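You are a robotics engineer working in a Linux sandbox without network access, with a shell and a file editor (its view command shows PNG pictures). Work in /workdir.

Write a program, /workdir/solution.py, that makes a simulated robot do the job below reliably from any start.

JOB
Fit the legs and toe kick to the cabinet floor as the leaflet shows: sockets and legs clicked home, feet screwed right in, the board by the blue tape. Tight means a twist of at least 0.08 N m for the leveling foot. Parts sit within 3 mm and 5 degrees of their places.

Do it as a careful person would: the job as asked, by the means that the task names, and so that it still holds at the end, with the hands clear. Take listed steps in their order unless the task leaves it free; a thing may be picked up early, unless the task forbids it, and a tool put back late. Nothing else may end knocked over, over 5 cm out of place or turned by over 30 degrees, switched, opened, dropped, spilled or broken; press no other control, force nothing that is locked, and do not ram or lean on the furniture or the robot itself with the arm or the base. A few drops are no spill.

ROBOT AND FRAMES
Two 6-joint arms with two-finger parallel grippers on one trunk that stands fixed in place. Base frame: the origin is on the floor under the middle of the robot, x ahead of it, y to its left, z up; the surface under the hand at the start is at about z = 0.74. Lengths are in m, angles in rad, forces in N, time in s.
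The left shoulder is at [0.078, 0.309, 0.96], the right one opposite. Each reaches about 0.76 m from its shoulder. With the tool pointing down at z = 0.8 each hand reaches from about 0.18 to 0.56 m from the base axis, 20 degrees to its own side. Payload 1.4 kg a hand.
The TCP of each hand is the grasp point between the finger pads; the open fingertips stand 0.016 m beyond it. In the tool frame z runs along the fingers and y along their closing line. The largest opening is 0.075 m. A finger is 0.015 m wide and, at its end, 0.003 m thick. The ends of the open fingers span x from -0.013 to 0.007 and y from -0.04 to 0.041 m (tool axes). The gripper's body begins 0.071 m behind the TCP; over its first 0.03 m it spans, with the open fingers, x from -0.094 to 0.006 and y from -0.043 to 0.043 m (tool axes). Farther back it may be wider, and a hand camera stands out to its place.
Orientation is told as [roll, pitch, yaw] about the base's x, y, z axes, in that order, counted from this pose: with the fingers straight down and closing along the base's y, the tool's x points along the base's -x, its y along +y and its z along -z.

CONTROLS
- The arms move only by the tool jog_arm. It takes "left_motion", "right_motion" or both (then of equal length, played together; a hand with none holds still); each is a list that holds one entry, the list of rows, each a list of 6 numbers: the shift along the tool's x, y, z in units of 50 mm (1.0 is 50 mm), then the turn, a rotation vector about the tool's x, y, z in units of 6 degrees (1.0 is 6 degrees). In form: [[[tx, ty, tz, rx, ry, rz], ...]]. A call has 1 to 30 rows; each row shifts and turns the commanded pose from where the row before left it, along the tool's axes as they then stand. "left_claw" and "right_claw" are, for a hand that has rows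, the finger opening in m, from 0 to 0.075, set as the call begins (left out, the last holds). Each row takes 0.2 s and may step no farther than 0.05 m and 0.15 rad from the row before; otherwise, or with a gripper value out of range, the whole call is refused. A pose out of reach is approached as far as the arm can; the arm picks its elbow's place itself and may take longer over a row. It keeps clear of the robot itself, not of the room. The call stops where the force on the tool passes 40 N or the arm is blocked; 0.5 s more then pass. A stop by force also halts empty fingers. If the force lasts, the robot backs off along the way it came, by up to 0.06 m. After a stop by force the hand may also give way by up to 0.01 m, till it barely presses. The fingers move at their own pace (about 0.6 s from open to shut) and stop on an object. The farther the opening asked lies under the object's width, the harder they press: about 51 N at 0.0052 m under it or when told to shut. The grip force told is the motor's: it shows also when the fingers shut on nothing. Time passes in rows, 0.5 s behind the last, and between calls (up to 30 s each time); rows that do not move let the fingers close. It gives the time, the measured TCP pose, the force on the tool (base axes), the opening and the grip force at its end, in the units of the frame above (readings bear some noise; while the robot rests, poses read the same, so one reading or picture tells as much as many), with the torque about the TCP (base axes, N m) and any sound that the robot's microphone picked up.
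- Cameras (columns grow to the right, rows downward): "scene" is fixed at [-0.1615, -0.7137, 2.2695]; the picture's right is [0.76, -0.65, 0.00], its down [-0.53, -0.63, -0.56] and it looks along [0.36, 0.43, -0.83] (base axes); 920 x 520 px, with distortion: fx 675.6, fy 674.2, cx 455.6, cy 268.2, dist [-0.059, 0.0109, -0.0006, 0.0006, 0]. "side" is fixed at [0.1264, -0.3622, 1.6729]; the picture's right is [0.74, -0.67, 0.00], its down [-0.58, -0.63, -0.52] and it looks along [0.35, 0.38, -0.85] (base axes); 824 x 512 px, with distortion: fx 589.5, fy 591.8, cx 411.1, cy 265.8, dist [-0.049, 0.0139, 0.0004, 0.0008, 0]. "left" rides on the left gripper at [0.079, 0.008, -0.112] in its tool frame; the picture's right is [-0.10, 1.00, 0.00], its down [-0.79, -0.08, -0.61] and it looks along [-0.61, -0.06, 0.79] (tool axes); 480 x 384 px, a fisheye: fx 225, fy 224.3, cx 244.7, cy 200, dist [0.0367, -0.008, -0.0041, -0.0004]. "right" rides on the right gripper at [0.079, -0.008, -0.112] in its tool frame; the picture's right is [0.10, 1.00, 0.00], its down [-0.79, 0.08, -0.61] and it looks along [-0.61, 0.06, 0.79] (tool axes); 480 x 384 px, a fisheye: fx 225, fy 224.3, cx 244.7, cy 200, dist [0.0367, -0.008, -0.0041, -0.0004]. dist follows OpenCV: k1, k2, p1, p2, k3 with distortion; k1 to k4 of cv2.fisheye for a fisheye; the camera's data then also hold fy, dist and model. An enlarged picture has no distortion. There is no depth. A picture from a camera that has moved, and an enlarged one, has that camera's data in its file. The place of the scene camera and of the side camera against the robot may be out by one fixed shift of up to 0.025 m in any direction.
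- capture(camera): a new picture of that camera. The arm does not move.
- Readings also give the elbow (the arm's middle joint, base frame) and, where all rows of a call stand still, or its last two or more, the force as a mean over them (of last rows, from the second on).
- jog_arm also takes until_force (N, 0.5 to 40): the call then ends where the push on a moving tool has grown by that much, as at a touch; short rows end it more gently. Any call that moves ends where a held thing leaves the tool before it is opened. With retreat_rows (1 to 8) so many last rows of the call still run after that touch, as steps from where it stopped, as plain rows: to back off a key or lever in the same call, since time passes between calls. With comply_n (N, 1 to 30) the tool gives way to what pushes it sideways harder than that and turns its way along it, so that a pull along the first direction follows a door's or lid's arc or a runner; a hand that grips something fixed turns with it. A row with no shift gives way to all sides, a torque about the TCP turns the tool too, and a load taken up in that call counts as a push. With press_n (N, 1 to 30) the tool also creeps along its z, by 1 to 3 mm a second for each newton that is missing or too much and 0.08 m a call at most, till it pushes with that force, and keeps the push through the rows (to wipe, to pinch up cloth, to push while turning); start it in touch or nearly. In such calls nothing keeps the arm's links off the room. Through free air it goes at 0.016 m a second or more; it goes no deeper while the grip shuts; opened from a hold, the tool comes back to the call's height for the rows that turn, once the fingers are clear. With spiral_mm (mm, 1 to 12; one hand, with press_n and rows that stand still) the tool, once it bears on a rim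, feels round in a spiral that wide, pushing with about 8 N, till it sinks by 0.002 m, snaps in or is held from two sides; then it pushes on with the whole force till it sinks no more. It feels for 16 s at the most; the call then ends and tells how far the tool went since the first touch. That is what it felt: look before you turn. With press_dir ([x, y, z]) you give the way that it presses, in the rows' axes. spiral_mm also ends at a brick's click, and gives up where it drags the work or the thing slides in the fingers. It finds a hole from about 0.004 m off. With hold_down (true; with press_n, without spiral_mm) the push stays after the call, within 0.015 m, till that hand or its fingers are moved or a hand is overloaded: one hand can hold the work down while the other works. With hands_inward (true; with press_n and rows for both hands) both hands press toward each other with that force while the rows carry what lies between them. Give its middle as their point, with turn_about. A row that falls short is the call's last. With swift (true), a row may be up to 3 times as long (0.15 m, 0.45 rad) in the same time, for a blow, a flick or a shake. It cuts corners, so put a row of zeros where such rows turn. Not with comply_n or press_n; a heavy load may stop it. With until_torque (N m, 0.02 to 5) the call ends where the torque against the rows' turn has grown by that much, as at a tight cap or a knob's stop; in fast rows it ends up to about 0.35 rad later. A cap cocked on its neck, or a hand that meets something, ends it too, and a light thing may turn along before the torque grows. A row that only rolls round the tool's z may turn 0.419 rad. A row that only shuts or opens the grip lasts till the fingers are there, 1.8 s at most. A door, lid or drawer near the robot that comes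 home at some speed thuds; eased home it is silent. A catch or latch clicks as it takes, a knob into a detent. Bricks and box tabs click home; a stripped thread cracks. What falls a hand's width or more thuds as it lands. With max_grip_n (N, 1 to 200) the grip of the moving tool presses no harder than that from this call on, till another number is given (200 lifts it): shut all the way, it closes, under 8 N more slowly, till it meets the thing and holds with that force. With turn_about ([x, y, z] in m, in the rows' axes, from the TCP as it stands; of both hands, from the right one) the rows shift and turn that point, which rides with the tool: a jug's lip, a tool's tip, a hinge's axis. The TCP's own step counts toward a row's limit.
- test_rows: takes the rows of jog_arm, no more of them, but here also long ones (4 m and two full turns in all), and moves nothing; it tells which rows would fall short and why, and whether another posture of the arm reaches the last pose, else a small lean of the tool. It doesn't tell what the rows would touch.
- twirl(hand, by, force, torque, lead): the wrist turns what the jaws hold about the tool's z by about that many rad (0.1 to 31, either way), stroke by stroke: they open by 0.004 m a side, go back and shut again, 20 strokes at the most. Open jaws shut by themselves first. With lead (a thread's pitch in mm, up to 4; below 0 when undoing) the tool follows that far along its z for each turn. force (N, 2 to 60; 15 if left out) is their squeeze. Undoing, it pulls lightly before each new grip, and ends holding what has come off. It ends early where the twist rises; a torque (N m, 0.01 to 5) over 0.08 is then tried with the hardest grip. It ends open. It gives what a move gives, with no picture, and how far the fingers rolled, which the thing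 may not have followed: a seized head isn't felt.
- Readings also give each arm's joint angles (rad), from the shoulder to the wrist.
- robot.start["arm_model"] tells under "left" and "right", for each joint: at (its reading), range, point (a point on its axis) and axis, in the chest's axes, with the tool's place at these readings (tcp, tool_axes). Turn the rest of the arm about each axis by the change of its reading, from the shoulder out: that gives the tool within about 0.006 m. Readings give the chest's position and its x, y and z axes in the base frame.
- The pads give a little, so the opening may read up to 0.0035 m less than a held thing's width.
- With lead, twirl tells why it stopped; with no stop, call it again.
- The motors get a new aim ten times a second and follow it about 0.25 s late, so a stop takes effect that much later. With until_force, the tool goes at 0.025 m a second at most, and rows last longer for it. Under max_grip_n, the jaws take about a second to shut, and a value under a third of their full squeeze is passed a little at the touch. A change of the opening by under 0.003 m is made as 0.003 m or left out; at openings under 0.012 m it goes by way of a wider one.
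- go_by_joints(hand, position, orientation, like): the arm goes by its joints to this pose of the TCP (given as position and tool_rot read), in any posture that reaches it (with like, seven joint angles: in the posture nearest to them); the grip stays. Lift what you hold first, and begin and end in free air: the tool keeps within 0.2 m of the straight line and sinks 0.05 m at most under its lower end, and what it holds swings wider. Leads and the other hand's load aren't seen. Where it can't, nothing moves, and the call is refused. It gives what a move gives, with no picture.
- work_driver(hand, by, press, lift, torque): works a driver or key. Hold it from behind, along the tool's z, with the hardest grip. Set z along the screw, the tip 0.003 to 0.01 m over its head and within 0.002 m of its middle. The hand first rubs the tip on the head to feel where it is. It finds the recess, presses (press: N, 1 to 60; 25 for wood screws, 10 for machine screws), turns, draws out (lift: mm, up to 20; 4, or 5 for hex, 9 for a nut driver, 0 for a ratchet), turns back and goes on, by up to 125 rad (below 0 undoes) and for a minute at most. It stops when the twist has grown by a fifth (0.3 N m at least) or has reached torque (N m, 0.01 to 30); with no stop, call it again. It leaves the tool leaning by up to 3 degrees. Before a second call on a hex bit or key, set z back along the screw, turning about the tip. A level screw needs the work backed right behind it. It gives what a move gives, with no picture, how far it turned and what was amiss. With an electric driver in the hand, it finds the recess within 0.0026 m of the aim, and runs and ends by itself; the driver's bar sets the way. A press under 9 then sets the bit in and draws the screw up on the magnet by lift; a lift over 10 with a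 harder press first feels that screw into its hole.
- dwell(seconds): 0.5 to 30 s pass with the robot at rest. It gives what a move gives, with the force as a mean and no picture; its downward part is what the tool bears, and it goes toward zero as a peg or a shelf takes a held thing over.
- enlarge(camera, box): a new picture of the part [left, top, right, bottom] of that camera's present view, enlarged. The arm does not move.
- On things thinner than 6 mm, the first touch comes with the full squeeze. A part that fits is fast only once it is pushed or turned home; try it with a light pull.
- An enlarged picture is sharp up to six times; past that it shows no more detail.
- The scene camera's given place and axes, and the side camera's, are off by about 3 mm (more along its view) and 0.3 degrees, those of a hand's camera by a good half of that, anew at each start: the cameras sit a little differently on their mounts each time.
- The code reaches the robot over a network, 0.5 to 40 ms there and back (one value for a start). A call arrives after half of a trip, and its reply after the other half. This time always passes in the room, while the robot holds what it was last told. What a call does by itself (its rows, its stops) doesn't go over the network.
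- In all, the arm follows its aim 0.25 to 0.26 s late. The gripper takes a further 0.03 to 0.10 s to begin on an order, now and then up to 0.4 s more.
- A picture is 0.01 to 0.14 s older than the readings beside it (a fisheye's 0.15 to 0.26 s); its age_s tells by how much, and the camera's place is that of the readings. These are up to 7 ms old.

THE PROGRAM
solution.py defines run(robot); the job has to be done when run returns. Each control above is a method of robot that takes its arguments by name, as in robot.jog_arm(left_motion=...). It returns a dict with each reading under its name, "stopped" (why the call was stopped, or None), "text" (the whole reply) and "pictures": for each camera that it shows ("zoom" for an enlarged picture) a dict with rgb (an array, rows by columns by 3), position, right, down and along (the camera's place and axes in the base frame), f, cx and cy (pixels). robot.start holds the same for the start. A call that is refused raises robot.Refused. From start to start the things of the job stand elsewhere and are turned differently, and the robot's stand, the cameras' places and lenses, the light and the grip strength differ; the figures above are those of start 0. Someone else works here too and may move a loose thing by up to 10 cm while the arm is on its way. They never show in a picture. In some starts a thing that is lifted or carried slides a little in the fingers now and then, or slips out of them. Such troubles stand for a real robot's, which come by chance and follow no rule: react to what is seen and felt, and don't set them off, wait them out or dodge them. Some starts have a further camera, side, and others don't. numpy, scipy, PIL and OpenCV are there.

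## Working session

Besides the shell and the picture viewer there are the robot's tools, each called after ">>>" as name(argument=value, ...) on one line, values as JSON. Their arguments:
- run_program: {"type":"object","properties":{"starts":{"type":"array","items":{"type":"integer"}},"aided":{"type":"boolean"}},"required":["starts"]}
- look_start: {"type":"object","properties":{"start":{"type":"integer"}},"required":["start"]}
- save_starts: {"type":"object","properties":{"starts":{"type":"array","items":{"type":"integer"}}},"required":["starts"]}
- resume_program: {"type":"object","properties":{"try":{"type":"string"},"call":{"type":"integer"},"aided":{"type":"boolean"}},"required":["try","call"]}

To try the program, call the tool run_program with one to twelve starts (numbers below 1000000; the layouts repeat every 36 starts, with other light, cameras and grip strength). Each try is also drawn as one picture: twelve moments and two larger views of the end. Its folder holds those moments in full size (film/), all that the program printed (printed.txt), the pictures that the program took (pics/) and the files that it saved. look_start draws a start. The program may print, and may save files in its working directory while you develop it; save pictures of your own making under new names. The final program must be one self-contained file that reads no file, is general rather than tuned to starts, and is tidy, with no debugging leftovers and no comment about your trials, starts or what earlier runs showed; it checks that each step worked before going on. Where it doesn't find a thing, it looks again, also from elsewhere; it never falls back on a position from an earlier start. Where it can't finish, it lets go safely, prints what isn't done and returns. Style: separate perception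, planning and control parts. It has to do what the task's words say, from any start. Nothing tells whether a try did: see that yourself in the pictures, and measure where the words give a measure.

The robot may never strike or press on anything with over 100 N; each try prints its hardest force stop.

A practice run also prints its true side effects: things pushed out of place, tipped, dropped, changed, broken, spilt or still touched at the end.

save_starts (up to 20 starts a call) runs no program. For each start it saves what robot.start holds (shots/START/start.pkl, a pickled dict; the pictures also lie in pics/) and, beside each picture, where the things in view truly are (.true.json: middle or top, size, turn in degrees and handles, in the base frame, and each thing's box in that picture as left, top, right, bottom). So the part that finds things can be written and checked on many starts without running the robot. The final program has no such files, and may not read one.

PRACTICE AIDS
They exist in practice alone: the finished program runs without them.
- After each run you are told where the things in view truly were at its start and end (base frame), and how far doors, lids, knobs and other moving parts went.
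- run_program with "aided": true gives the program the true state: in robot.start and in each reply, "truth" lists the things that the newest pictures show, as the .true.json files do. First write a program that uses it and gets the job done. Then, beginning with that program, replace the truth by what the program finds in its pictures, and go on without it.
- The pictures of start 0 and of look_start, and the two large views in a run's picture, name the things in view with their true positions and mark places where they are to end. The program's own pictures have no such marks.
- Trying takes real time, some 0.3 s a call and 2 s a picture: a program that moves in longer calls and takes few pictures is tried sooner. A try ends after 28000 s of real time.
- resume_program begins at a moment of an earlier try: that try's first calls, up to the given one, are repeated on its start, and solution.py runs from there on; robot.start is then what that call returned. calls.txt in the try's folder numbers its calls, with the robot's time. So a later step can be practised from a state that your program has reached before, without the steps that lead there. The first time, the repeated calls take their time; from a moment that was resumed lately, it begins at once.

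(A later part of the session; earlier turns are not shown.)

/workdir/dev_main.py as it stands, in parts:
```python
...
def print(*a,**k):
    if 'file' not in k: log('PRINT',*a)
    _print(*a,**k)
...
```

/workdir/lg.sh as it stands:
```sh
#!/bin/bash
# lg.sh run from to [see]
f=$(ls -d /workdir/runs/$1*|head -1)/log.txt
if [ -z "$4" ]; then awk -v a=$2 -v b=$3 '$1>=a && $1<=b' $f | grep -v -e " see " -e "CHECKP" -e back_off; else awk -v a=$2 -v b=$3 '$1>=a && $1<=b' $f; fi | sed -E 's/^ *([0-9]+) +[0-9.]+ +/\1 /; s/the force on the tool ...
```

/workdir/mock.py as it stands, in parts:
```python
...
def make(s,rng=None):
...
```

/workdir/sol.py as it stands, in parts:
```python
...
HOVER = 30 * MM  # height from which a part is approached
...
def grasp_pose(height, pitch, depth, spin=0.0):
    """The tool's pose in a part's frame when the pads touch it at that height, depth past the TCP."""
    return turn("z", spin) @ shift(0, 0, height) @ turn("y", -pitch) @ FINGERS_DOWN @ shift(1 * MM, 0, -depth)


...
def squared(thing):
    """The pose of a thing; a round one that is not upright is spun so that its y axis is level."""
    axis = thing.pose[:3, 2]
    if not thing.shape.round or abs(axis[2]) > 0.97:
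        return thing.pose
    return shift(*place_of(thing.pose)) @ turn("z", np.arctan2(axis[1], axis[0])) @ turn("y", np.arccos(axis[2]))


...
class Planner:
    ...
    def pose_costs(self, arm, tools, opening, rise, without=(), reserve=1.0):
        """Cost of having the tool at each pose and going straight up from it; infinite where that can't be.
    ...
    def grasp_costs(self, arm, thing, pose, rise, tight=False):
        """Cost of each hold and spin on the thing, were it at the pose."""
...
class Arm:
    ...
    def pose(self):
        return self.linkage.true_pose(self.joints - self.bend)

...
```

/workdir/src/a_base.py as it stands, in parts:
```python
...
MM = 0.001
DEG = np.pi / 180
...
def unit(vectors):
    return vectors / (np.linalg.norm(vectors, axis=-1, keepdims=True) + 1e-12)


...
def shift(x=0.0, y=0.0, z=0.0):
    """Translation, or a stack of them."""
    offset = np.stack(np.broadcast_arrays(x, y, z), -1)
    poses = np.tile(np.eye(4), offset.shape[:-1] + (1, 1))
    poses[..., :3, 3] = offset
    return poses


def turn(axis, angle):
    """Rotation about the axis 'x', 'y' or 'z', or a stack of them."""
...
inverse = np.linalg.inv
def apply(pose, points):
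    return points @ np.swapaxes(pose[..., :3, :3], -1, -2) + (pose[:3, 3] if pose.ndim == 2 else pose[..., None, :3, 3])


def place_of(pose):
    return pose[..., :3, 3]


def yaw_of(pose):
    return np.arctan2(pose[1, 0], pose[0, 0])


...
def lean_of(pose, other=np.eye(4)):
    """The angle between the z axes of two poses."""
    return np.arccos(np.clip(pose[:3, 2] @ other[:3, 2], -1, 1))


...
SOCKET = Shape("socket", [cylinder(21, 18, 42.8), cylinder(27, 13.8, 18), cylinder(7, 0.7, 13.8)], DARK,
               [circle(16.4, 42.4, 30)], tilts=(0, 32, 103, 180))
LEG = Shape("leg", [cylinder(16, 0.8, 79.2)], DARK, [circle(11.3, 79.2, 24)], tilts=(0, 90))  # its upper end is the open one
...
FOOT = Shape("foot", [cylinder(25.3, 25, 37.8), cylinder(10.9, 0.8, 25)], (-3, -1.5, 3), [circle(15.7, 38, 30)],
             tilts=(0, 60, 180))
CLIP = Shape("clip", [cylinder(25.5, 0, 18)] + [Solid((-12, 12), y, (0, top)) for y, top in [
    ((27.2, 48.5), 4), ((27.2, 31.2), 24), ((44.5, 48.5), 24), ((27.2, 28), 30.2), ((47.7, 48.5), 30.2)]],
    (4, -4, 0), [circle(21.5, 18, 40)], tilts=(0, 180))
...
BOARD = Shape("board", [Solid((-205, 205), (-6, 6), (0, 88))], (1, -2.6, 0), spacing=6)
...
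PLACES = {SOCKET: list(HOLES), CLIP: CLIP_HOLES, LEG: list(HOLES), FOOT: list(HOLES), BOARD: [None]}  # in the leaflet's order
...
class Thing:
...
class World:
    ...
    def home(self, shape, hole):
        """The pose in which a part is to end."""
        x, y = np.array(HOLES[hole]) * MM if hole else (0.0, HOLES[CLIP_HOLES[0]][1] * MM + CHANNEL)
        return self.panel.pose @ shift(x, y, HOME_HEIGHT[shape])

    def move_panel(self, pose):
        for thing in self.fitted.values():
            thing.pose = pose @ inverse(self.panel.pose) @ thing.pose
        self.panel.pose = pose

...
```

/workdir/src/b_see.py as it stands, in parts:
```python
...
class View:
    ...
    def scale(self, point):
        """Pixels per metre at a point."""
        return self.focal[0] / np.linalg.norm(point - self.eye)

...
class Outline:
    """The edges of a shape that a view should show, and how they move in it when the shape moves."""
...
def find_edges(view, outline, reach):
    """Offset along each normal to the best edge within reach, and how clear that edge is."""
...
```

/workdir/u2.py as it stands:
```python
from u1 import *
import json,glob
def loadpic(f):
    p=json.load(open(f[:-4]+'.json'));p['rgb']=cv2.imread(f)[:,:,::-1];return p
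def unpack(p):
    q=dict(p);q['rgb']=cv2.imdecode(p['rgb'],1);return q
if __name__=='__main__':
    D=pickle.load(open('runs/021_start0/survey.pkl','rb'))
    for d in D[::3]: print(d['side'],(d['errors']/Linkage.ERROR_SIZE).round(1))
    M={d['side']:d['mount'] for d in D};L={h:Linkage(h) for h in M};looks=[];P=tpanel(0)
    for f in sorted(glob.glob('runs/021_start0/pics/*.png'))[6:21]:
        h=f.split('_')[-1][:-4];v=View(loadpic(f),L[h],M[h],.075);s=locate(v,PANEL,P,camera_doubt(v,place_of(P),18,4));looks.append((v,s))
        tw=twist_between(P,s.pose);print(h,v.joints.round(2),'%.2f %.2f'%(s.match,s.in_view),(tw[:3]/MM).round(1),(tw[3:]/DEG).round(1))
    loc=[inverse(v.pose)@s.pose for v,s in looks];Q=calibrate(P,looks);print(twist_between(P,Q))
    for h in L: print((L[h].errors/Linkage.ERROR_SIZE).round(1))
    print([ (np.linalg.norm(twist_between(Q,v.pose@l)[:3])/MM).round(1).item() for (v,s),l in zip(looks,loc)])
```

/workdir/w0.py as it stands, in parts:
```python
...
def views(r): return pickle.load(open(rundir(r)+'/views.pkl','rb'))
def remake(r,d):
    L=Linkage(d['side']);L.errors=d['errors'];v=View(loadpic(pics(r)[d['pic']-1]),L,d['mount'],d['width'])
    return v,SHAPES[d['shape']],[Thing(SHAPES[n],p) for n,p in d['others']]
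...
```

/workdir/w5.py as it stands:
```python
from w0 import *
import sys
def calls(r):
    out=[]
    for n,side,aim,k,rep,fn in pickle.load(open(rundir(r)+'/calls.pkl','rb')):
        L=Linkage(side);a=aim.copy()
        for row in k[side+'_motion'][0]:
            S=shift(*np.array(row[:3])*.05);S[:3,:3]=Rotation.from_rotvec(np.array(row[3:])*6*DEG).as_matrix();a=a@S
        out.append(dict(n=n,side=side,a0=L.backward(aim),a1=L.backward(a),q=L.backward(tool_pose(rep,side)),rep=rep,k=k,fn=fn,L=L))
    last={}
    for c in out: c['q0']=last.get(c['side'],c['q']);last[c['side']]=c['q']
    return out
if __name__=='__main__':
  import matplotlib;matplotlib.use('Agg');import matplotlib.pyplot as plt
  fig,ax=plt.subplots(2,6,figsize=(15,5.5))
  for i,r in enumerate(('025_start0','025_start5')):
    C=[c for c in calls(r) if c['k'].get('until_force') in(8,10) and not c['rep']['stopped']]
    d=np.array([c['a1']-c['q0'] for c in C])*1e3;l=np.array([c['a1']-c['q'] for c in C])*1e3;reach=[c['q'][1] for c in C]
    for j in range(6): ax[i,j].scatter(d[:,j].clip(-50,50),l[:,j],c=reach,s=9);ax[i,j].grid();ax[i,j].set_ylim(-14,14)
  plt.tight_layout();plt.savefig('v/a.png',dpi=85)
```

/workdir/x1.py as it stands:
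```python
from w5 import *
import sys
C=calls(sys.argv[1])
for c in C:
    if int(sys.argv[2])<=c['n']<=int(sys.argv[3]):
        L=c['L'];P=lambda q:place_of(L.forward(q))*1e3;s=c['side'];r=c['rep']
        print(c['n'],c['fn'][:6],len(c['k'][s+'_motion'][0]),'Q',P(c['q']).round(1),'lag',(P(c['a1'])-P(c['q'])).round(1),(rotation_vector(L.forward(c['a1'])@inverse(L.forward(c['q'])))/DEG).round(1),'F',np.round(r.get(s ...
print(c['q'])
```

View /workdir/v/a.png

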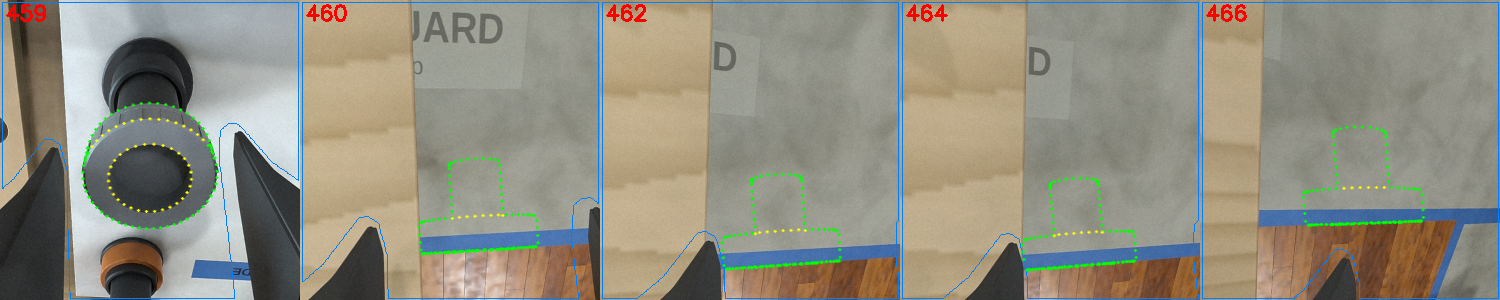

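```bash
cd /workdir; ./lg.sh 029_start3 255 325 1 | cut -c1-130; echo ...; ./lg.sh 029_start3 480 494 1| cut -c1-130; python x1.py 029_start3 484 493 | cut -c1-150
```

```text
256 !force 
256 let_go right 0.0710
261 see #124 clip m0.91 d0.88 v1.00 [0.6 -0.2 1.2][0.1 0.4 -0.1]
261 CHECKPOINT clip left tape-side
261 take left clip@[290.3 1.1 775.1]/1 c1.1 lean1 al0 final
264 see #125 clip m0.89 d0.84 v1.00 [2.4 -4.0 -1.2][-0.1 -0.3 -0.0]
266 see #126 clip m0.95 d0.85 v1.00 [-0.1 0.1 0.1][-0.2 -0.2 0.1]
266 close_in > [0.8 -0.1 -0.7][-0.0 0.3 0.1]
267 grip > w 50.2
269 see #127 clip m0.96 d0.85 v0.67 [1.2 0.0 -0.2][-0.0 -0.1 0.8]
269 insert left left tape-side 0.5000
270 ! 9 (left hand): the held thing left the tool; the commanded p | None 
270 PRINT Setback: the left arm did not get through (stopped in row 9 (left hand): the held thing left the tool; the commanded pos
270 back_off left
272 back_off right
274 check_panel
276 see #128 panel m0.99 d0.99 v0.77 [0.9 -2.2 0.4][-0.2 0.1 0.3]
276 CHECKPOINT clip left tape-side
276 find_missing
279 take left clip@[337.1 43.7 772.8]/1 c3.0 lean1 al0 final
281 see #131 clip m0.96 d0.90 v1.00 [-2.8 -0.7 0.3][-0.2 -0.6 -0.2]
283 see #132 clip m0.97 d0.88 v1.00 [0.9 1.1 0.2][0.0 -0.1 0.2]
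283 close_in > [0.0 -0.7 -0.2][-0.0 0.2 -0.2]
284 grip > w 48.5
286 see #133 clip m0.97 d0.91 v0.68 [0.2 -0.6 0.3][-0.1 -0.4 -0.3]
286 insert left left tape-side 1.2000
288 see #134 panel m0.78 d0.78 v0.42 [-0.9 -0.0 -0.5][0.1 0.1 -0.2]
289 see #135 clip m0.90 d0.85 v0.69 [0.7 -0.8 -0.8][0.6 3.3 -0.2]
289 see #135 clip m0.86 d0.83 v0.69 [0.8 -0.8 -0.8][0.5 3.3 -0.2]
289 see #135 socket m0.80 d0.70 v0.65 [0.5 0.4 -0.3][-0.4 1.5 -0.0]
289 gauge > [-0.2 -0.3 46.4][0.5 -0.9 -3.0] rl1.6 T:c(0 11 65 t2 y0) s(-0 -1 9 t0 y-15)
291 see #136 panel m0.76 d0.76 v0.40 [0.6 0.6 0.1][-0.0 0.0 0.2]
292 see #137 socket m0.72 d0.72 v0.52 [0.5 0.4 -0.3][-0.1 -0.3 -0.0]
292 gauge > [1.4 -0.2 29.8][0.1 3.3 -0.2] rl0.3 T:c(-0 13 49 t4 y3) s(-0 -1 9 t0 y-15)
294 see #138 panel m0.77 d0.77 v0.40 [-0.4 -0.9 0.5][0.0 -0.0 -0.2]
295 see #139 socket m0.83 d0.76 v0.49 [0.4 0.4 -0.2][-0.1 -0.5 0.0]
295 gauge > [-1.4 0.2 27.2][-0.4 0.9 0.0] rl0.6 T:c(-1 9 47 t1 y3) s(-0 -1 9 t0 y-15)
297 see #140 panel m0.78 d0.78 v0.41 [-0.5 -0.3 -0.5][0.0 0.0 -0.1]
298 see #141 socket m0.82 d0.77 v0.53 [0.3 0.3 -0.2][-0.0 -0.4 -0.0]
298 gauge > [0.6 0.1 31.3][-0.2 0.2 0.3] rl0.4 T:c(-1 11 51 t1 y4) s(-0 -1 9 t0 y-15)
299 go > 14.2/0N d 14.0 off[-0.5 0.6 -0.0][0.0 0.1 0.1] F[-1. 1. 1.] T[-0.01 0.06 0.03]
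300 go > 32.2/0N d 31.3 off[-0.6 0.0 -0.0][0.0 0.2 0.1] F[-3. 1. 4.] T[0.09 0. 0.02]
301 go > 31.3/5N d 31.0 off[-0.1 0.2 0.0][0.0 0.1 0.1] F[-2. 0. 8.] T[0.11 0.06 0.01]
302 go > 31.0/5N d 30.9 off[-0.2 -0.2 -0.0][0.1 0.1 0.0] F[1. -0. 8.] T[ 0.16 0.07 -0.01]
302 let_go left 0.0710
307 see #142 panel m0.77 d0.77 v0.39 [0.6 0.1 0.5][-0.1 -0.0 0.0]
308 see #143 clip m0.91 d0.90 v0.79 [0.8 0.6 0.1][-0.1 1.4 3.0]
308 CHECKPOINT leg right tape-side
311 see #145 leg m0.97 d0.89 v1.00 [-1.5 3.3 -2.3][2.2 0.7 0.7]
314 see #147 leg m0.99 d0.90 v1.00 [-3.3 0.6 3.8][-0.6 -0.1 -0.4]
317 see #149 leg m0.32 d0.30 v1.00 [3.1 12.4 -3.9][0.4 0.1 -1.4]
317 PRINT Setback: a leg is not where it was.
317 back_off left
319 back_off right
321 check_panel
323 see #150 panel m0.99 d0.99 v0.76 [0.8 0.9 0.4][-0.2 0.1 0.2]
323 CHECKPOINT leg right tape-side
323 find_missing
...
481 !force 
481 let_go left 0.0520
486 see #220 leg m0.98 d0.92 v1.00 [-1.8 -0.2 0.2][0.2 0.1 0.0]
486 CHECKPOINT leg left plain
486 take right leg@[397.6 112.2 774.5]/90 c4.6 lean40 al50 final
489 see #221 leg m0.88 d0.88 v1.00 [-1.5 5.3 -0.8][2.7 1.5 0.5]
491 see #222 leg m0.89 d0.89 v1.00 [0.3 -0.6 -0.3][0.6 0.3 -0.3]
492 !force 
492 PRINT Setback: something is in the fingers' way to the leg.
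492 back_off left
494 back_off right
484 let_go 5 Q [404.4 114.9 786.7] lag [ 1.4 -1.2  1.3] [-0.5 -0.2  0. ] F [ 0.  0. -1.] T [0.01, 0.02, 0.01] w51.8 
485 glide 7 Q [405.9 114.3 823.3] lag [-0.  -0.6  2. ] [-0.2  0.2 -0. ] F [-0. -0. -1.] T [-0.06, -0.04, 0.03] w51.8 
487 travel 24 Q [ 191.8  504.4 1017.5] lag [0.3 1.3 0. ] [-0.2  0.1  0.3] F [ 0.  0. -2.] T [0.03, -0.02, -0.02] w51.8 
488 travel 30 Q [421.  87. 824.] lag [-1.8  1.8 -1.3] [-0.2  0.4  0.1] F [-4. -2.  0.] T [-0.01, -0.03, 0.0] w51.5 
490 steer 11 Q [417.4  94.1 786.5] lag [-1.2  1.4 -5.5] [-0.1  0.1  0.4] F [-1. -2.  6.] T [-0.54, -0.5, -0.27] w51.4 
492 steer 5 Q [417.8  94.  790.1] lag [ -0.8   0.3 -13.9] [-0.7 -0.6  0.5] F [ 0. -1.  2.] T [-0.17, -0.11, -0.06] w51.5 S
493 glide 1 Q [ 192.1  503.  1018.7] lag [-0.8 -0.2 -0.4] [-0.3  0.2  0.2] F [2. 0. 0.] T [0.01, -0.02, 0.0] w51.8 
[ 0.4836  0.8955  0.8194  1.243   1.312  -0.9795]
```

```bash
cd /workdir; ./lg.sh 029_start23 376 400 1 | cut -c1-130; python x1.py 029_start23 378 387 | cut -c1-150; echo ...; ./lg.sh 029_start23 448 484 1| cut -c1-130; python x1.py 029_start23 450 478 | cut -c1-150
```

```text
379 CHECKPOINT leg right plain
379 take left leg@[582.1 495.5 757.7]/90 c8.2 lean38 al55 final
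381 see #180 leg m0.93 d0.93 v0.84 [-2.9 2.0 0.1][-0.1 -0.0 0.1]
383 see #181 leg m0.77 d0.77 v1.00 [-0.2 2.1 -2.8][-0.5 -0.4 -0.3]
385 see #182 leg m0.87 d0.87 v1.00 [-0.7 -0.4 -0.9][-0.5 -0.4 -0.2]
386 !force 
386 PRINT Setback: something is in the fingers' way to the leg.
386 back_off left
390 back_off right
392 check_panel
395 see #183 panel m0.99 d0.99 v0.81 [-0.5 -3.7 0.5][-0.3 0.0 -0.3]
395 CHECKPOINT leg right plain
395 take left leg@[756.1 481.6 765.5]/89 c12.1 lean55 al40 final
397 see #184 leg m0.91 d0.81 v1.00 [13.2 0.4 -4.7][-0.5 -0.8 -1.0]
397 PRINT Setback: the leg is not where the hand can take it.
397 back_off left
399 back_off right
378 let_go 5 Q [561.4 307.8 821.6] lag [ 1.9  0.7 -3.6] [ 0.2 -0.  -0.2] F [-2. -1.  1.] T [-0.06, -0.02, 0.01] w52.2 
379 glide 9 Q [561.5 307.4 867.5] lag [ 1.9  1.1 -0.5] [ 0.1  0.1 -0.2] F [ 2.  1. -1.] T [-0.02, -0.04, 0.01] w52.2 
380 travel 14 Q [554.9 524.8 802.4] lag [ 2.4  0.8 -4.2] [-0.   0.4  0.1] F [-0.  0.  1.] T [-0.01, 0.01, -0.02] w42.2 
382 steer 10 Q [553.7 526.9 761.1] lag [ 3.   1.3 -5.2] [ 0.3  0.3 -0.1] F [-3. -2.  6.] T [0.3, 0.52, 0.01] w42.2 
384 steer 5 Q [554.1 527.8 760.6] lag [ 3.   3.2 -8.7] [ 1.5 -1.  -0.7] F [-2. -0. 12.] T [0.72, 1.32, 0.15] w42.2 
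386 steer 6 Q [554.3 527.6 766.3] lag [  2.3   5.  -19.1] [ 3.7 -1.1 -1.6] F [-5. -4. 20.] T [0.07, 0.26, 0.02] w42.2 S
387 glide 1 Q [554.4 527.6 765. ] lag [ 1.6  1.1 -1.8] [ 0.7 -0.7 -0.5] F [-5. -3.  6.] T [0.31, 0.54, 0.15] w42.2 
[0.3174 0.0694 1.5674 1.2263 1.5586 0.0976]
...
448 see #204 leg m0.92 d0.76 v0.66 [0.2 0.2 -0.0][0.0 0.1 0.2]
450 !force 
452 CHECKPOINT leg left plain
452 find_missing
455 take left leg@[748.5 479.1 765.9]/87 c8.4 lean61 al30 final
457 see #207 leg m0.96 d0.94 v1.00 [6.9 2.2 -5.3][-1.4 -2.8 -3.3]
458 !force 
458 PRINT Setback: something is in the fingers' way to the leg.
458 back_off left
462 back_off right
464 check_panel
467 see #208 panel m0.98 d0.98 v0.78 [-2.9 5.0 0.3][-0.1 0.1 -1.4]
467 CHECKPOINT leg left plain
467 rake leg@[755.4 481.3 760.6]/90 left
469 see #209 leg m0.98 d0.81 v0.75 [0.3 -0.3 -1.1][0.2 0.4 0.3]
471 see #210 leg m0.93 d0.79 v0.62 [0.2 -0.2 -0.1][-0.0 -0.0 -0.1]
473 !force 
475 CHECKPOINT leg left plain
475 find_missing
478 PRINT Setback: a leg is out of reach.
478 back_off left
480 back_off right
482 check_panel
484 see #213 panel m1.00 d1.00 v0.78 [0.0 0.9 0.1][-0.2 0.1 -0.1]
484 CHECKPOINT leg left plain
484 PRINT Setback: a leg is out of reach.
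484 back_off left
450 glide 11 Q [745.4 519.6 778.4] lag [ -0.6   1.2 -10.8] [ 0.3 -0.2  0.3] F [-3. -0.  2.] T [0.0, 0.02, 0.0] w0.0 S
451 glide 16 Q [677.2 500.9 774.8] lag [ 1.4 -0.   3.2] [-0.1 -0.4  0.1] F [ 4.  1. -2.] T [-0.03, 0.01, -0.04] w0.0 
452 glide 9 Q [679.1 501.1 816.3] lag [-0.4 -0.2  1.8] [-0.1  0.3  0.1] F [ 2.  1. -2.] T [0.01, -0.02, -0.02] w0.0 
453 travel 25 Q [565.9 441.5 944. ] lag [-1.4  0.4  1.9] [-0.7  0.1 -0. ] F [ 3.  1. -0.] T [0.02, 0.01, 0.01] w75.0 
456 travel 13 Q [711.5 503.7 803.4] lag [ 1.  -1.  -0.2] [-0.3 -0.5 -0.8] F [-3. -1.  1.] T [-0.01, 0.06, 0.04] w52.1 
458 steer 14 Q [722.1 507.5 762.9] lag [-1.2 -1.7 -9. ] [-0.1  0.4  0. ] F [ 4.  1. -0.] T [-0.03, 0.09, 0.05] w52.1 S
459 glide 1 Q [721.8 507.8 762.7] lag [-0.  1. -0.] [ 0.1 -0.   0. ] F [ 0. -0.  1.] T [0.05, 0.17, 0.02] w52.1 
460 glide 1 Q [721.8 507.8 762.9] lag [-0.3  1.3 -0.4] [ 0.3 -0.1  0.2] F [2. 1. 0.] T [-0.03, 0.06, -0.09] w52.1 
461 back_o 5 Q [723.4 509.9 765.7] lag [-1.9 -0.8 -3.2] [-0.5  0.7 -0.2] F [2. 1. 1.] T [-0.02, 0.0, 0.01] w63.8 
462 glide 10 Q [721.5 508.7 803.4] lag [0.1 0.4 4.1] [-0.  -0.5 -0.2] F [ 2.  1. -2.] T [-0.03, -0.03, -0.03] w64.0 
463 glide 1 Q [ 187.2 -502.7 1009.6] lag [0.1 1.1 0.6] [0.2 0.3 0.3] F [ 1.  0. -0.] T [0.0, 0.04, 0.01] w70.7 
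464 glide 1 Q [ 185.2 -502.4 1008.1] lag [0.6 1.2 0.9] [0.2 0.3 0.1] F [ 1. -0.  0.] T [-0.02, 0.0, -0.01] w70.7 
465 travel 30 Q [ 420.9  197.7 1016.4] lag [-4.7  2.  -0.2] [ 0.3 -0.4  0.1] F [-2.  1. -2.] T [-0.04, -0.02, -0.02] w75.0 
466 travel 4 Q [ 362.1  189.2 1025.1] lag [-4.3  2.6 -1.1] [ 0.2 -0.6  0.1] F [ 1. -0.  0.] T [-0.02, 0.03, 0.0] w75.0 
468 travel 25 Q [731.6 512.4 798.5] lag [-0.8  1.3 -1.2] [ 0.2 -0.2 -0.7] F [-6. -2.  1.] T [-0.01, -0.02, 0.04] w0.0 
470 glide 5 Q [729.4 513.4 783.9] lag [0.8 1.1 0.4] [ 0.1 -0.7 -0.5] F [-4. -1.  2.] T [-0.03, 0.04, 0.01] w0.0 
472 glide 3 Q [731.  512.4 779.6] lag [1.1 1.7 1.2] [-0.2 -1.  -0.3] F [-5. -1.  1.] T [0.04, 0.02, 0.01] w0.0 
473 glide 11 Q [730.9 513.1 777.4] lag [ 1.4  1.6 -8.8] [-0.4 -1.2 -0.1] F [ 3.  1. -1.] T [0.01, -0.02, 0.02] w0.0 S
474 glide 16 Q [663.6 494.5 775.3] lag [ 0.5 -0.4  1.7] [ 0.2 -0.1  0.2] F [ 4.  1. -2.] T [0.04, 0.05, 0.0] w0.0 
475 glide 9 Q [664.3 494.6 817.3] lag [-0.  -0.4 -0.2] [0.  0.5 0.1] F [ 2.  0. -2.] T [0.03, -0.02, 0.0] w0.0 
476 travel 30 Q [ 551.   415.4 1004.6] lag [ 0.7 -1.2 -0.3] [-0.1  0.4  0.2] F [-2. -1. -1.] T [-0.01, -0.02, -0.01] w75.0 
[0.3174 0.0694 1.5674 1.2263 1.5586 0.0976]
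```

```bash
cd /workdir; cat mock.py; cat lib_truth.py
```

```text
# kinematic mock: python mock.py "[layouts]" [verbose]
import sys,os,types,pickle,time
os.environ['OMP_NUM_THREADS']='1'
from lib_truth import truth
src=open('/workdir/sol.py').read()
M=types.ModuleType('m');sys.modules['m']=M;exec(compile(src,'sol.py','exec'),M.__dict__)
from m import *
np.set_printoptions(precision=3,suppress=True,linewidth=200)
SH={'leg socket':SOCKET,'cabinet leg':LEG,'leveling foot':FOOT,'toe kick clip':CLIP,'toe kick board':BOARD}
START=pickle.load(open('/workdir/shots/0/start.pkl','rb'))
class Fake:
    Refused=KeyError
    def __init__(s):
        s.start=START;s.t=0;s.n=0;s.pics=0;s.arms={}
    def capture(s,camera): return {'pictures':START['pictures']}
    def jog_arm(s,**k):
        h='left' if 'left_motion' in k else 'right';a=s.arms[h];T=a.aim.copy();rows=k[h+'_motion'][0];assert len(rows)<=30
        for r in rows:
            assert np.linalg.norm(r[:3])<=1.0001 and np.linalg.norm(r[3:])*6*DEG<=.15
            S=shift(*np.array(r[:3])*.05);S[:3,:3]=Rotation.from_rotvec(np.array(r[3:])*6*DEG).as_matrix();T=T@S
        q=np.clip(a.linkage.backward(T),Linkage.LOW,Linkage.HIGH);T=a.linkage.forward(q);s.t+=.2*len(rows)+.5;s.n+=1
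        return {h+'_position':T[:3,3],h+'_tool_rot':Rotation.from_matrix((T@FINGERS_DOWN)[:3,:3]).as_euler('xyz'),h+'_force':[0,0,0],h+'_wrist_torque':[0,0,0],h+'_width':k.get(h+'_claw',a.width),'stopped':None}
def view(s,point=None,radius=0):
    s.robot.pics+=1;v=types.SimpleNamespace(linkage=s.linkage,pose=s.linkage.camera_pose(s.joints,s.mount));v.eye=place_of(v.pose);return v
Arm.view=view
def press(s,*a,**k): s.arm.clicks+=1
Plunge.press=press
_grip=Arm.grip
def grip(s,*a): _grip(s,*a);s.width=.04
Arm.grip=grip;Arm.holds=lambda s,w:s.width==.04
M.locate=lambda v,sh,g,c,o=():Sighting(g.copy(),doubt(.2,.1),1,1,1)
M.refine=lambda v,sh,p,g,c,o=():Sighting(g.copy(),doubt(.2,.1),1,1,1)
def ct(s,w,h): return wrap(2*DEG-max(0,s.world.turned[h]-1085*DEG))
Scout.clip_turn=ct
_h=Scout.height_of_fitted
def hf(s,arm,shape,hole,*a,**k):
    if shape is FOOT: s.world.fitted[shape,hole].pose=s.world.home(shape,hole)@shift(0,0,max(0,.009*(1-s.world.turned[hole]/(6*np.pi))))
    return _h(s,arm,shape,hole,*a,**k)
Scout.height_of_fitted=hf
Crank.added_twist=property(lambda s:.2*(s.height==0 and len(s.twists)>28 or s.push==0 and s.height==0))
LOST=[]
_lose=World.lose
def lose(s,t): LOST.append(t);_lose(s,t)
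World.lose=lose
def fm(s,*a,**k):
    s.world.loose+=LOST;LOST.clear();s.world.last_seen=None
Scout.find_missing=fm;Scout.look_into=lambda *a:None
LINE=[]
def note(cls,name,f):
    g=getattr(cls,name)
    def h(s,*a,**k):
        LINE.append(f(s,*a));return g(s,*a,**k)
    setattr(cls,name,h)
ang=lambda T:np.arccos(-T[2,2].clip(-1,1))/DEG
note(Fitter,'take',lambda s,m:m.thing.shape.name[0].upper()+m.arm.side[0]+('%.0f'%ang(m.grasp) if m.final else '%.0f'%ang(m.thing.pose@m.grasp)+('_' if m.goal[2,2]<.5 else '^')))
note(Fitter,'rake',lambda s,t,a,tool,d:'RAKE-%s%s%.0f/%.0f'%(t.shape.name,a.side[0],ang(tool),np.linalg.norm(d)/MM))
note(Fitter,'take_board',lambda s,m,g:'B%s x%.0f p%.0f sk%.0f ln%.0f'%(m.arm.side[0],m.grasp[0,3]/MM,ang(m.grasp),np.linalg.norm(rotation_vector(g@inverse(m.grasp)))/DEG,np.arccos(m.goal[2,2].clip(-1,1))/DEG))
_st=Planner.stroke
def st(s,f):
    a,g,sw=r=_st(s,f);LINE.append('(%s%.0f/%.0f)'%(a.side[0],ang(g),sw/DEG));return r
Planner.stroke=st
M.print=lambda *a:LINE.append('<<'+' '.join(map(str,a))+'>>')
def make(s,rng=None):
    r=Fake();job=Job(r);r.arms={a.side:a for a in job.arms};W=job.world;W.ground=TABLE_Z;T=truth(s)
    f=[t for t in T if t['name']=='cabinet floor'][0];W.panel=Thing(PANEL,shift(*f['centre'][:2],PANEL_Z)@turn('z',f['yaw']*DEG))
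    for t in T:
        if t['name'] in SH:
            sh=SH[t['name']];tilt=min(sh.tilts,key=lambda a:abs(a-t['tilt']*DEG));W.loose.append(Thing(sh,sh.resting(np.array(t['centre']),TABLE_Z,tilt,t['yaw']*DEG)))
            if sh is BOARD: W.fixtures.append(Thing(LEAFLET,W.loose[-1].pose@shift({5:-.08,34:-.08,0:.047,7:.09}.get(s,0),.06,0)@LEAFLET_LEAN))
    rack=find_rack(W.panel,W.at_hand(SOCKET))
    if rack is not None: W.fixtures+=[Thing(RACK,rack),Thing(RACK,rack@shift(RACK_SPAN,0,0))]
    if rng is not None:
        for a in job.arms: a.linkage.errors=rng.normal(size=17)*Linkage.ERROR_SIZE*.8
    return job
if __name__=='__main__':
  for s in eval(sys.argv[1]):
    t0=time.time();LINE.clear();job=make(s,np.random.default_rng(s+int(sys.argv[3])) if len(sys.argv)>3 else None);job.TRIES=3
    job.work()
    L=LINE if len(sys.argv)>2 and sys.argv[2]=='1' else [x for x in LINE if x[0] in'<B' or 'RAKE' in x]
    print(s,'fit',len(job.world.fitted),'n%d t%.0f'%(job.robot.n,job.robot.t),*L,'%.0fs'%(time.time()-t0),flush=True)
import json,pickle
def truth(s):
    th={}
    for c in ['scene','side','left','right']:
        try: t=json.load(open(f'shots/{s}/pics/000_{c}.true.json'))['things']
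        except Exception: continue
        for x in t: th[(x['name'],tuple(x['centre']))]=x
    return [th[k] for k in sorted(th)]
def start(s): return pickle.load(open(f'shots/{s}/start.pkl','rb'))
```

```bash
cd /workdir; cat > z1.py <<'E'
from mock import *
for s in range(36):
    job=make(s);W=job.world;out=[]
    for t in W.loose:
        if t.shape is BOARD:
            n=t.pose[:3,1];ds=[abs((t.middle-a.linkage.base)@n) for a in job.arms]
            out.append('board %.0f/%.0f yaw%.0f'%(ds[0]/MM,ds[1]/MM,yaw_of(t.pose)/DEG+90));continue
        a=min(job.arms,key=lambda a:np.linalg.norm((t.middle-a.linkage.base)[:2]));v=(t.middle-a.linkage.base)*[1,1,0];d=np.linalg.norm(v)
        if d>0.67:
            c=min(job.planner.grasp_costs(arm,t,squared(t),HOVER,True).min() for arm in job.arms)
            out.append('%s%s %.0f t%.0f ax%.0f c%.0f'%(t.shape.name,'*'*int(np.isinf(c)),d/MM,lean_of(t.pose)/DEG,np.arccos(abs(unit(v)@t.pose[:3,2]))/DEG,min(c,99)))
    print(s,'; '.join(out))
E
OMP_NUM_THREADS=1 python z1.py
```

```text
0 foot* 701 t0 ax90 c99; board 607/607 yaw0
1 board 508/508 yaw0
2 board 508/508 yaw0
3 board 508/508 yaw0
4 board 508/508 yaw0
5 foot 709 t0 ax90 c6; board 608/608 yaw0
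6 board 458/458 yaw0
7 board 485/951 yaw51; clip* 709 t0 ax90 c99
8 board 558/558 yaw0
9 board 508/508 yaw0
10 foot 676 t0 ax90 c2; board 608/608 yaw0
11 board 507/507 yaw0
12 board 558/558 yaw0
13 board 508/508 yaw0
14 board 508/508 yaw0
15 board 608/608 yaw0
16 board 508/508 yaw0
17 board 414/838 yaw45
18 board 608/608 yaw0
19 board 586/586 yaw0
20 board 558/558 yaw0
21 board 608/608 yaw0; clip* 710 t0 ax90 c99
22 board 558/558 yaw0
23 leg* 725 t90 ax48 c99; board 633/633 yaw0
24 board 558/558 yaw0
25 board 458/458 yaw0
26 board 458/458 yaw0
27 leg 690 t90 ax7 c9; board 635/635 yaw0
28 leg* 686 t90 ax48 c99; board 608/608 yaw0; clip 682 t0 ax90 c3; clip* 731 t0 ax90 c99
29 board 550/561 yaw1
30 board 508/508 yaw0
31 board 508/508 yaw0
32 board 508/508 yaw0
33 board 508/508 yaw0
34 board 508/508 yaw0
35 board 558/558 yaw0
```

```bash
cd /workdir; grep -n -e "rake" -e "take .*foot" runs/029_start0/log.txt | cut -c1-130; cat > z2.py <<'E'
from mock import *
def fitted(job):
    W=job.world;board=[t for t in W.loose if t.shape is BOARD][0];W.loose=[board]
    for sh in (SOCKET,CLIP,LEG,FOOT):
        for h in PLACES[sh]: W.fitted[sh,h]=Thing(sh,W.home(sh,h))
    return board
if __name__=='__main__':
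 for s in (0,15,18,23,27,19,8):
    job=make(s);W=job.world;board=fitted(job);P=job.planner;home=W.home(BOARD,None)
    print(s,'board',place_of(board.pose).round(3),'home',place_of(home).round(3),'yaw %.0f'%(yaw_of(home)/DEG+90))
    skews=np.arange(-44,45,2)*DEG;leans=np.arange(-10,10.1,1)*DEG
    for arm in job.arms:
      for spin in (0,np.pi):
        row=[]
        for pitch in np.arange(-40,71,10):
            contact=shift(0,0,76*MM);grasp=grasp_pose(76*MM,pitch*DEG,8*MM,spin)
            takes=P.pose_costs(arm,board.pose@contact@turn('x',skews)@inverse(contact)@grasp,40*MM,30*MM,[board])
            puts=P.pose_costs(arm,home@turn('x',leans)@grasp,30*MM,35*MM,[board])
            a=np.abs(skews)[np.isfinite(takes)];b=np.abs(leans)[np.isfinite(puts)]
            row.append('%3s/%-2s'%('%.0f'%(a.min()/DEG) if len(a) else '-','%.0f'%(b.min()/DEG) if len(b) else '-'))
        print('  ',arm.side[0],int(spin),*row)
E
OMP_NUM_THREADS=1 python z2.py
```

```text
461: 538  693.0 rake leg@[682.4 519.2 757.2]/92 left
498: 588  770.6 take right foot@[456.8 -246.1 757.4]/0 c1.2 lean28 al28 final
708: 778 1031.5 take left foot@[379.4 -152.6 759.0]/1 c2.3 lean20 al20 final
945: 995 1323.1 take right foot@[602.6 -249.6 759.8]/1 c0.6 lean20 al20 final
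1081:1127 1545.7 take right foot@[761.2 -202.1 757.9]/1 c7.4 lean55 al55 final
0 board [0.667 0.138 0.74 ] home [0.578 0.111 0.767] yaw -2
   l 0   -/-    -/-   44/-   36/-   32/-   28/9   24/6   22/4   22/2   22/-   22/-   26/- 
   l 3  26/-   24/1   22/3   24/4   24/6   28/9   30/-    -/-    -/-    -/-    -/-    -/- 
   r 0   -/-    -/-    -/-    -/-    -/-    -/-    -/-    -/-    -/-    -/-    -/-    -/- 
   r 3   -/-    -/-    -/-    -/-    -/-    -/-    -/-    -/-    -/-    -/-    -/-    -/- 
15 board [0.668 0.17  0.74 ] home [0.612 0.187 0.767] yaw -1
   l 0   -/-    -/-   40/-   32/-   28/-   26/-   24/9   22/8   22/8   22/-   24/-    -/- 
   l 3  26/-   24/8   22/8   22/8   24/9   26/-   28/-   32/-    -/-    -/-    -/-    -/- 
   r 0   -/-    -/-    -/-    -/-    -/-    -/-    -/-    -/-    -/-    -/-    -/-    -/- 
   r 3   -/-    -/-    -/-    -/-    -/-    -/-    -/-    -/-    -/-    -/-    -/-    -/- 
18 board [0.668 0.12  0.74 ] home [0.609 0.107 0.767] yaw 1
   l 0   -/-    -/-    -/-   40/-   34/-   28/-   26/-   24/9   22/7   22/-   22/-   24/- 
   l 3  26/-   24/6   24/7   24/9   26/-   28/-   32/-    -/-    -/-    -/-    -/-    -/- 
   r 0   -/-    -/-    -/-    -/-    -/-    -/-    -/-    -/-    -/-    -/-    -/-    -/- 
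   r 3   -/-    -/-    -/-    -/-    -/-    -/-    -/-    -/-    -/-   44/-   44/-    -/- 
23 board [0.693 0.147 0.74 ] home [0.587 0.146 0.767] yaw -4
   l 0   -/-    -/-    -/-   42/-   36/10  32/8   30/7   28/5   28/5   28/-   30/-    -/- 
   l 3  34/-   32/4   30/5   30/5   30/7   32/8   36/-   40/-    -/-    -/-    -/-    -/- 
   r 0   -/-    -/-    -/-    -/-    -/-    -/-    -/-    -/-    -/-    -/-    -/-    -/- 
   r 3   -/-    -/-    -/-    -/-    -/-    -/-    -/-    -/-    -/-    -/-    -/-    -/- 
27 board [0.695 0.01  0.74 ] home [0.609 0.023 0.767] yaw 1
   l 0   -/-    -/-    -/-    -/-    -/-    -/-   44/-   38/-   36/10  34/-   34/-    -/- 
   l 3  40/-   38/8   38/-   40/-   42/-    -/-    -/-    -/-    -/-    -/-    -/-    -/- 
   r 0   -/-   40/-   40/-   42/-    -/-    -/-    -/-    -/-    -/-    -/-    -/-    -/- 
   r 3   -/-    -/-    -/-    -/-    -/-    -/-    -/-   42/-   38/-   36/-   36/-    -/- 
19 board [0.646 0.095 0.74 ] home [0.547 0.077 0.767] yaw 1
   l 0   -/-    -/-    -/-   38/-   30/10  26/6   22/3   20/0   18/0   16/-   16/-   14/- 
   l 3  18/10  18/0   18/0   20/0   22/4   26/-   42/-    -/-    -/-    -/-    -/-    -/- 
   r 0  34/-   34/-   40/-    -/-    -/-    -/-    -/-    -/-    -/-    -/-    -/-    -/- 
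   r 3   -/-    -/-    -/-    -/-    -/-    -/-    -/-   42/-   36/7   32/-   28/-   26/- 
8 board [0.618 0.17  0.74 ] home [0.54  0.154 0.767] yaw -7
   l 0   -/-   34/10  26/7   22/4   18/2   14/1   12/0   10/0   10/0   10/-   10/-   12/- 
   l 3  10/-   10/0   10/0   10/0   12/0   14/2   18/4   22/7    -/-    -/-    -/-    -/- 
   r 0   -/-    -/-    -/-    -/-    -/-    -/-    -/-    -/-    -/-    -/-    -/-    -/- 
   r 3   -/-    -/-    -/-    -/-    -/-    -/-    -/-    -/-   44/-   38/-   34/-    -/- 
```

```bash
cd /workdir; ./lg.sh 029_start0 536 562 | head -30; cat > z3.py <<'E'
from z2 import *
for s in (0,15,23,27):
    job=make(s);W=job.world;board=fitted(job);P=job.planner
    d=abs((place_of(W.home(BOARD,None))-job.arms[0].linkage.base)@W.panel.pose[:3,1]);pull=np.clip(d-.505,0,.038)
    W.move_panel(W.panel.pose@shift(0,-pull,0));home=W.home(BOARD,None)
    print(s,'board',place_of(board.pose).round(3),'home',place_of(home).round(3),'yaw %.0f'%(yaw_of(home)/DEG+90),'pull',pull)
    skews=np.arange(-44,45,2)*DEG;leans=np.arange(-10,10.1,1)*DEG
    arm=job.arms[0]
    for along in (0,-60):
     for spin,pitches in ((0,(20,30,40,50)),(np.pi,(-10,-20,-30,-40))):
        row=[]
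        for pitch in pitches:
            contact=shift(along*MM,0,77*MM);grasp=shift(along*MM,0,0)@grasp_pose(77*MM,pitch*DEG,6*MM,spin);cell=[]
            for psi in (0,6,12):
                a=np.concatenate([np.abs(skews)[np.isfinite(P.pose_costs(arm,board.pose@contact@turn('z',sg*psi*DEG)@turn('x',skews)@inverse(contact)@grasp,40*MM,28*MM,[board],.6))] for sg in(-1,1)])
                cell.append('%.0f'%(a.min()/DEG) if len(a) else '-')
            puts=P.pose_costs(arm,home@turn('x',leans)@grasp,30*MM,35*MM,[board],.6);b=np.abs(leans)[np.isfinite(puts)]
            row.append('%9s/%-2s'%(','.join(cell),'%.0f'%(b.min()/DEG) if len(b) else '-'))
        print('  ',along,int(spin),*row)
E
OMP_NUM_THREADS=1 python z3.py
```

```text
538 rake leg@[682.4 519.2 757.2]/92 left
545 !force 
547 find_missing
550 take left leg@[642.4 498.6 757.3]/91 c6.9 lean41 al50 final
556 close_in > [-0.8 0.8 -1.7][-0.1 0.3 -0.0]
557 grip > w 30.2
559 insert left left plain 0.5000
0 board [0.667 0.138 0.74 ] home [0.559 0.112 0.767] yaw -2 pull 0.01901151935163925
   0 0  24,24,24/3   22,20,20/1   22,18,16/0   22,16,12/- 
   0 3  24,22,20/1   22,20,16/0   24,18,14/0   26,18,12/- 
   -60 0  22,22,20/1   22,20,18/0   22,18,14/0   22,18,12/0 
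   -60 3  22,20,18/0   22,20,16/0   24,20,14/-   28,20,14/- 
15 board [0.668 0.17  0.74 ] home [0.574 0.188 0.767] yaw -1 pull 0.038
   0 0  24,22,22/3   22,20,18/2   22,18,16/1   22,16,12/- 
   0 3  22,20,20/2   22,20,16/1   24,18,14/0   26,20,12/- 
   -60 0  22,20,20/3   22,20,18/3   22,18,16/3   24,20,14/5 
   -60 3  22,20,18/2   24,20,16/2   26,20,16/-   30,22,16/- 
23 board [0.693 0.147 0.74 ] home [0.556 0.148 0.767] yaw -4 pull 0.030983269823429915
   0 0  30,30,30/1   28,26,26/0   28,24,22/0   28,24,20/- 
   0 3  30,28,26/0   30,26,24/0   32,26,22/0   34,28,20/- 
   -60 0  28,28,26/1   28,26,24/1   28,24,22/1   30,24,20/2 
   -60 3  28,26,24/0   30,26,22/0   32,28,22/-   38,30,22/- 
27 board [0.695 0.01  0.74 ] home [0.571 0.022 0.767] yaw 1 pull 0.038
   0 0  44,42,42/-   38,38,40/7   36,34,32/3   34,30,28/- 
   0 3  40,40,42/7   38,36,42/4   38,34,36/0   40,34,34/- 
   -60 0  36,36,36/6   34,32,32/3   32,28,26/0   30,26,22/0 
   -60 3  34,32,34/3   32,30,28/1   34,30,24/-   36,30,22/- 
```

```bash
cd /workdir; cat u1.py | head -60; cat > z4.py <<'E'
from w0 import *
import sys
r=sys.argv[1];ims=[]
for k in eval(sys.argv[2]):
    d=[d for d in views(r) if d['pic']==k and d['shape']=='leg'][0];v,sh,o=remake(r,d)
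    for name in('guess','pose'):
        ol=Outline(v,sh,d[name],o);off,clear=find_edges(v,ol,4)
        b=ol.border;z=ol.points[:,2]/MM;side=np.sign(ol.normals[:,0]);fl=b&(np.abs(ol.tangents[:,2])>.9)
        print(k,name,'scale %.2f'%(v.scale(apply(d[name],sh.middle))*MM),v.size)
        for sg in(-1,1):
            m=fl&(side==sg);i=np.argsort(z[m]);print('   ',z[m][i][[0,-1]].round(),(off[m][i]/v.scale(apply(d[name],sh.middle))/MM).round(1))
        for m in (b&~fl&(z<10),b&~fl&(z>70)): print('   end',(off[m]/v.scale(apply(d[name],sh.middle))/MM).round(1))
E
python z4.py 029_start4 "[186,188]"
```

```text
from sol import *
import pickle,time
from lib_truth import *
np.set_printoptions(precision=4,suppress=True,linewidth=200)
def tool_pose(r,h):
    T=np.eye(4);T[:3,:3]=Rotation.from_euler('xyz',r[h+'_tool_rot']).as_matrix();T=T@FINGERS_DOWN;T[:3,3]=r[h+'_position'];return T
def cam_pose(p):
    T=np.eye(4);T[:3,:3]=Rotation.from_matrix(np.c_[p['right'],p['down'],p['along']]).as_matrix();T[:3,3]=p['position'];return T
def mkview(p,r,h,L=None):
    L=L or Linkage(h);T=tool_pose(r,h);return View(p,L,inverse(T)@cam_pose(p),r[h+"_width"])
def draw(v,items,k=1):
    im=cv2.resize(v.rgb[:,:,::-1].astype(np.uint8),None,fx=k,fy=k,interpolation=cv2.INTER_CUBIC)
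    cs,_=cv2.findContours(cv2.resize((v.open>0).astype(np.uint8),None,fx=k,fy=k,interpolation=cv2.INTER_NEAREST),cv2.RETR_LIST,cv2.CHAIN_APPROX_NONE);cv2.drawContours(im,cs,-1,(255,128,0),1)
    for sh,T,oth in items:
        o=Outline(v,sh,T,oth)
        for u,b in zip(o.pixels,o.border): cv2.circle(im,tuple((((u+.5)*k-.5)*16).astype(int).tolist()),14,(0,255,0) if b else (0,255,255),-1,cv2.LINE_AA,4)
    return im
def sheet(ims,n,name):
    h=max(i.shape[0] for i in ims);w=max(i.shape[1] for i in ims)
    ims=[cv2.copyMakeBorder(i,0,h-i.shape[0],0,w-i.shape[1],0) for i in ims];ims+=[ims[0]*0]*(-len(ims)%n)
    cv2.imwrite('/workdir/v/'+name+'.png',np.vstack([np.hstack(ims[i:i+n]) for i in range(0,len(ims),n)]))
def tpanel(s):
    f=[t for t in truth(s) if t['name']=='cabinet floor'][0];return shift(*f['centre'][:2],PANEL_Z)@turn('z',f['yaw']*DEG)
if __name__=='__main__':
    L=pickle.load(open('runs/007_start4/log.pkl','rb'));ims=[]
    for h,pc,Rc,r,p in L:
        v=mkview(p,r,h);g=tpanel(4);t=time.time()
        s=locate(v,PANEL,g,camera_doubt(v,place_of(g),15,3.5));tw=twist_between(g,s.pose)
        print(h,'%.2f %.2f'%(s.match,s.in_view),(tw[:3]/MM).round(1),(tw[3:]/DEG).round(1),(np.sqrt(np.diag(s.covariance))/np.r_[[MM]*3,[DEG]*3]).round(2),'%.2fs'%(time.time()-t),(v.joints-np.array(r[h+'_joint angles'])[[0,1,3,4,5,6]]).round(3).__abs__().max())
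        ims.append(draw(v,[(PANEL,s.pose,())]))
    sheet(ims[::3][:12],4,'a')
186 guess scale 3.58 [480 480]
    [ 2. 38.] [-1.7 -1.7  0.2  0.1  0.2  0.3  0.3 -0.8 -0.9 -0.8 -1.   1.1 -1.7]
    [ 2. 38.] [0.7 0.7 0.6 0.6 0.6 0.6 0.4 0.6 0.6 0.5 0.5 0.5 0.5]
   end [-1.7 -1.7 -0.9 -0.3 -0.4 -0.3 -0.5 -0.5  0.3  0.1 -0.   0.1  0.4  0.7]
   end [ 0.   0.   0.1  0.  -0.1 -0.2  0.  -0.1 -0.2]
186 pose scale 3.52 [480 480]
    [ 2. 35.] [-0.2 -0.1 -0.2 -0.1 -0.2 -0.2 -0.4  0.2  0.2  0.1 -0.7 -0.7]
    [ 2. 38.] [-0.1 -0.1 -0.  -0.  -0.1 -0.1 -0.1  0.   0.   0.3  0.   0.   0. ]
   end [ 0.1  0.2  0.1  0.  -0.1 -0.  -0.1 -0.1 -0.1 -0.1 -0.   0.1  0.2 -0. ]
   end [-0.  -0.   0.1  0.  -0.  -0.1 -0.1  0.   0.1  0.1]
188 guess scale 1.55 [480 480]
    [ 2. 35.] [-0.8 -0.8 -0.8 -0.9 -1.  -1.  -0.1 -0.1 -0.2 -0.7 -0.9 -1.1]
    [ 2. 38.] [-0.1 -0.1 -0.2 -0.2 -0.1 -0.2 -0.1 -0.1 -0.  -0.1 -0.1 -0.1 -0.1]
   end [ 0.1  0.3  1.4  1.6 -2.7 -2.7 -4.   2.4  2.   1.8  1.7  1.8  2.   2.5]
   end [-0.1  0.   0.1  1.5 -0.1 -0.1  0.1 -0.3  0.1]
188 pose scale 1.56 [480 480]
    [ 2. 38.] [-0.  -0.  -0.1 -0.3 -0.4 -0.6 -0.5  0.1  0.  -0.6 -0.9 -1.2 -1.3]
    [ 2. 38.] [-0.  -0.  -0.1 -0.  -0.  -0.   0.  -0.   0.  -0.  -0.  -0.  -0. ]
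   end [ 0.  -0.1 -0.2 -0.4  0.3  0.   2.3  1.4  0.7  0.2 -0.  -0.1  0.1  0.5  1.1  0.  -0.1]
   end [-0.4 -0.1  0.2  0.2  0.   0.2  0.2 -0.3]
```

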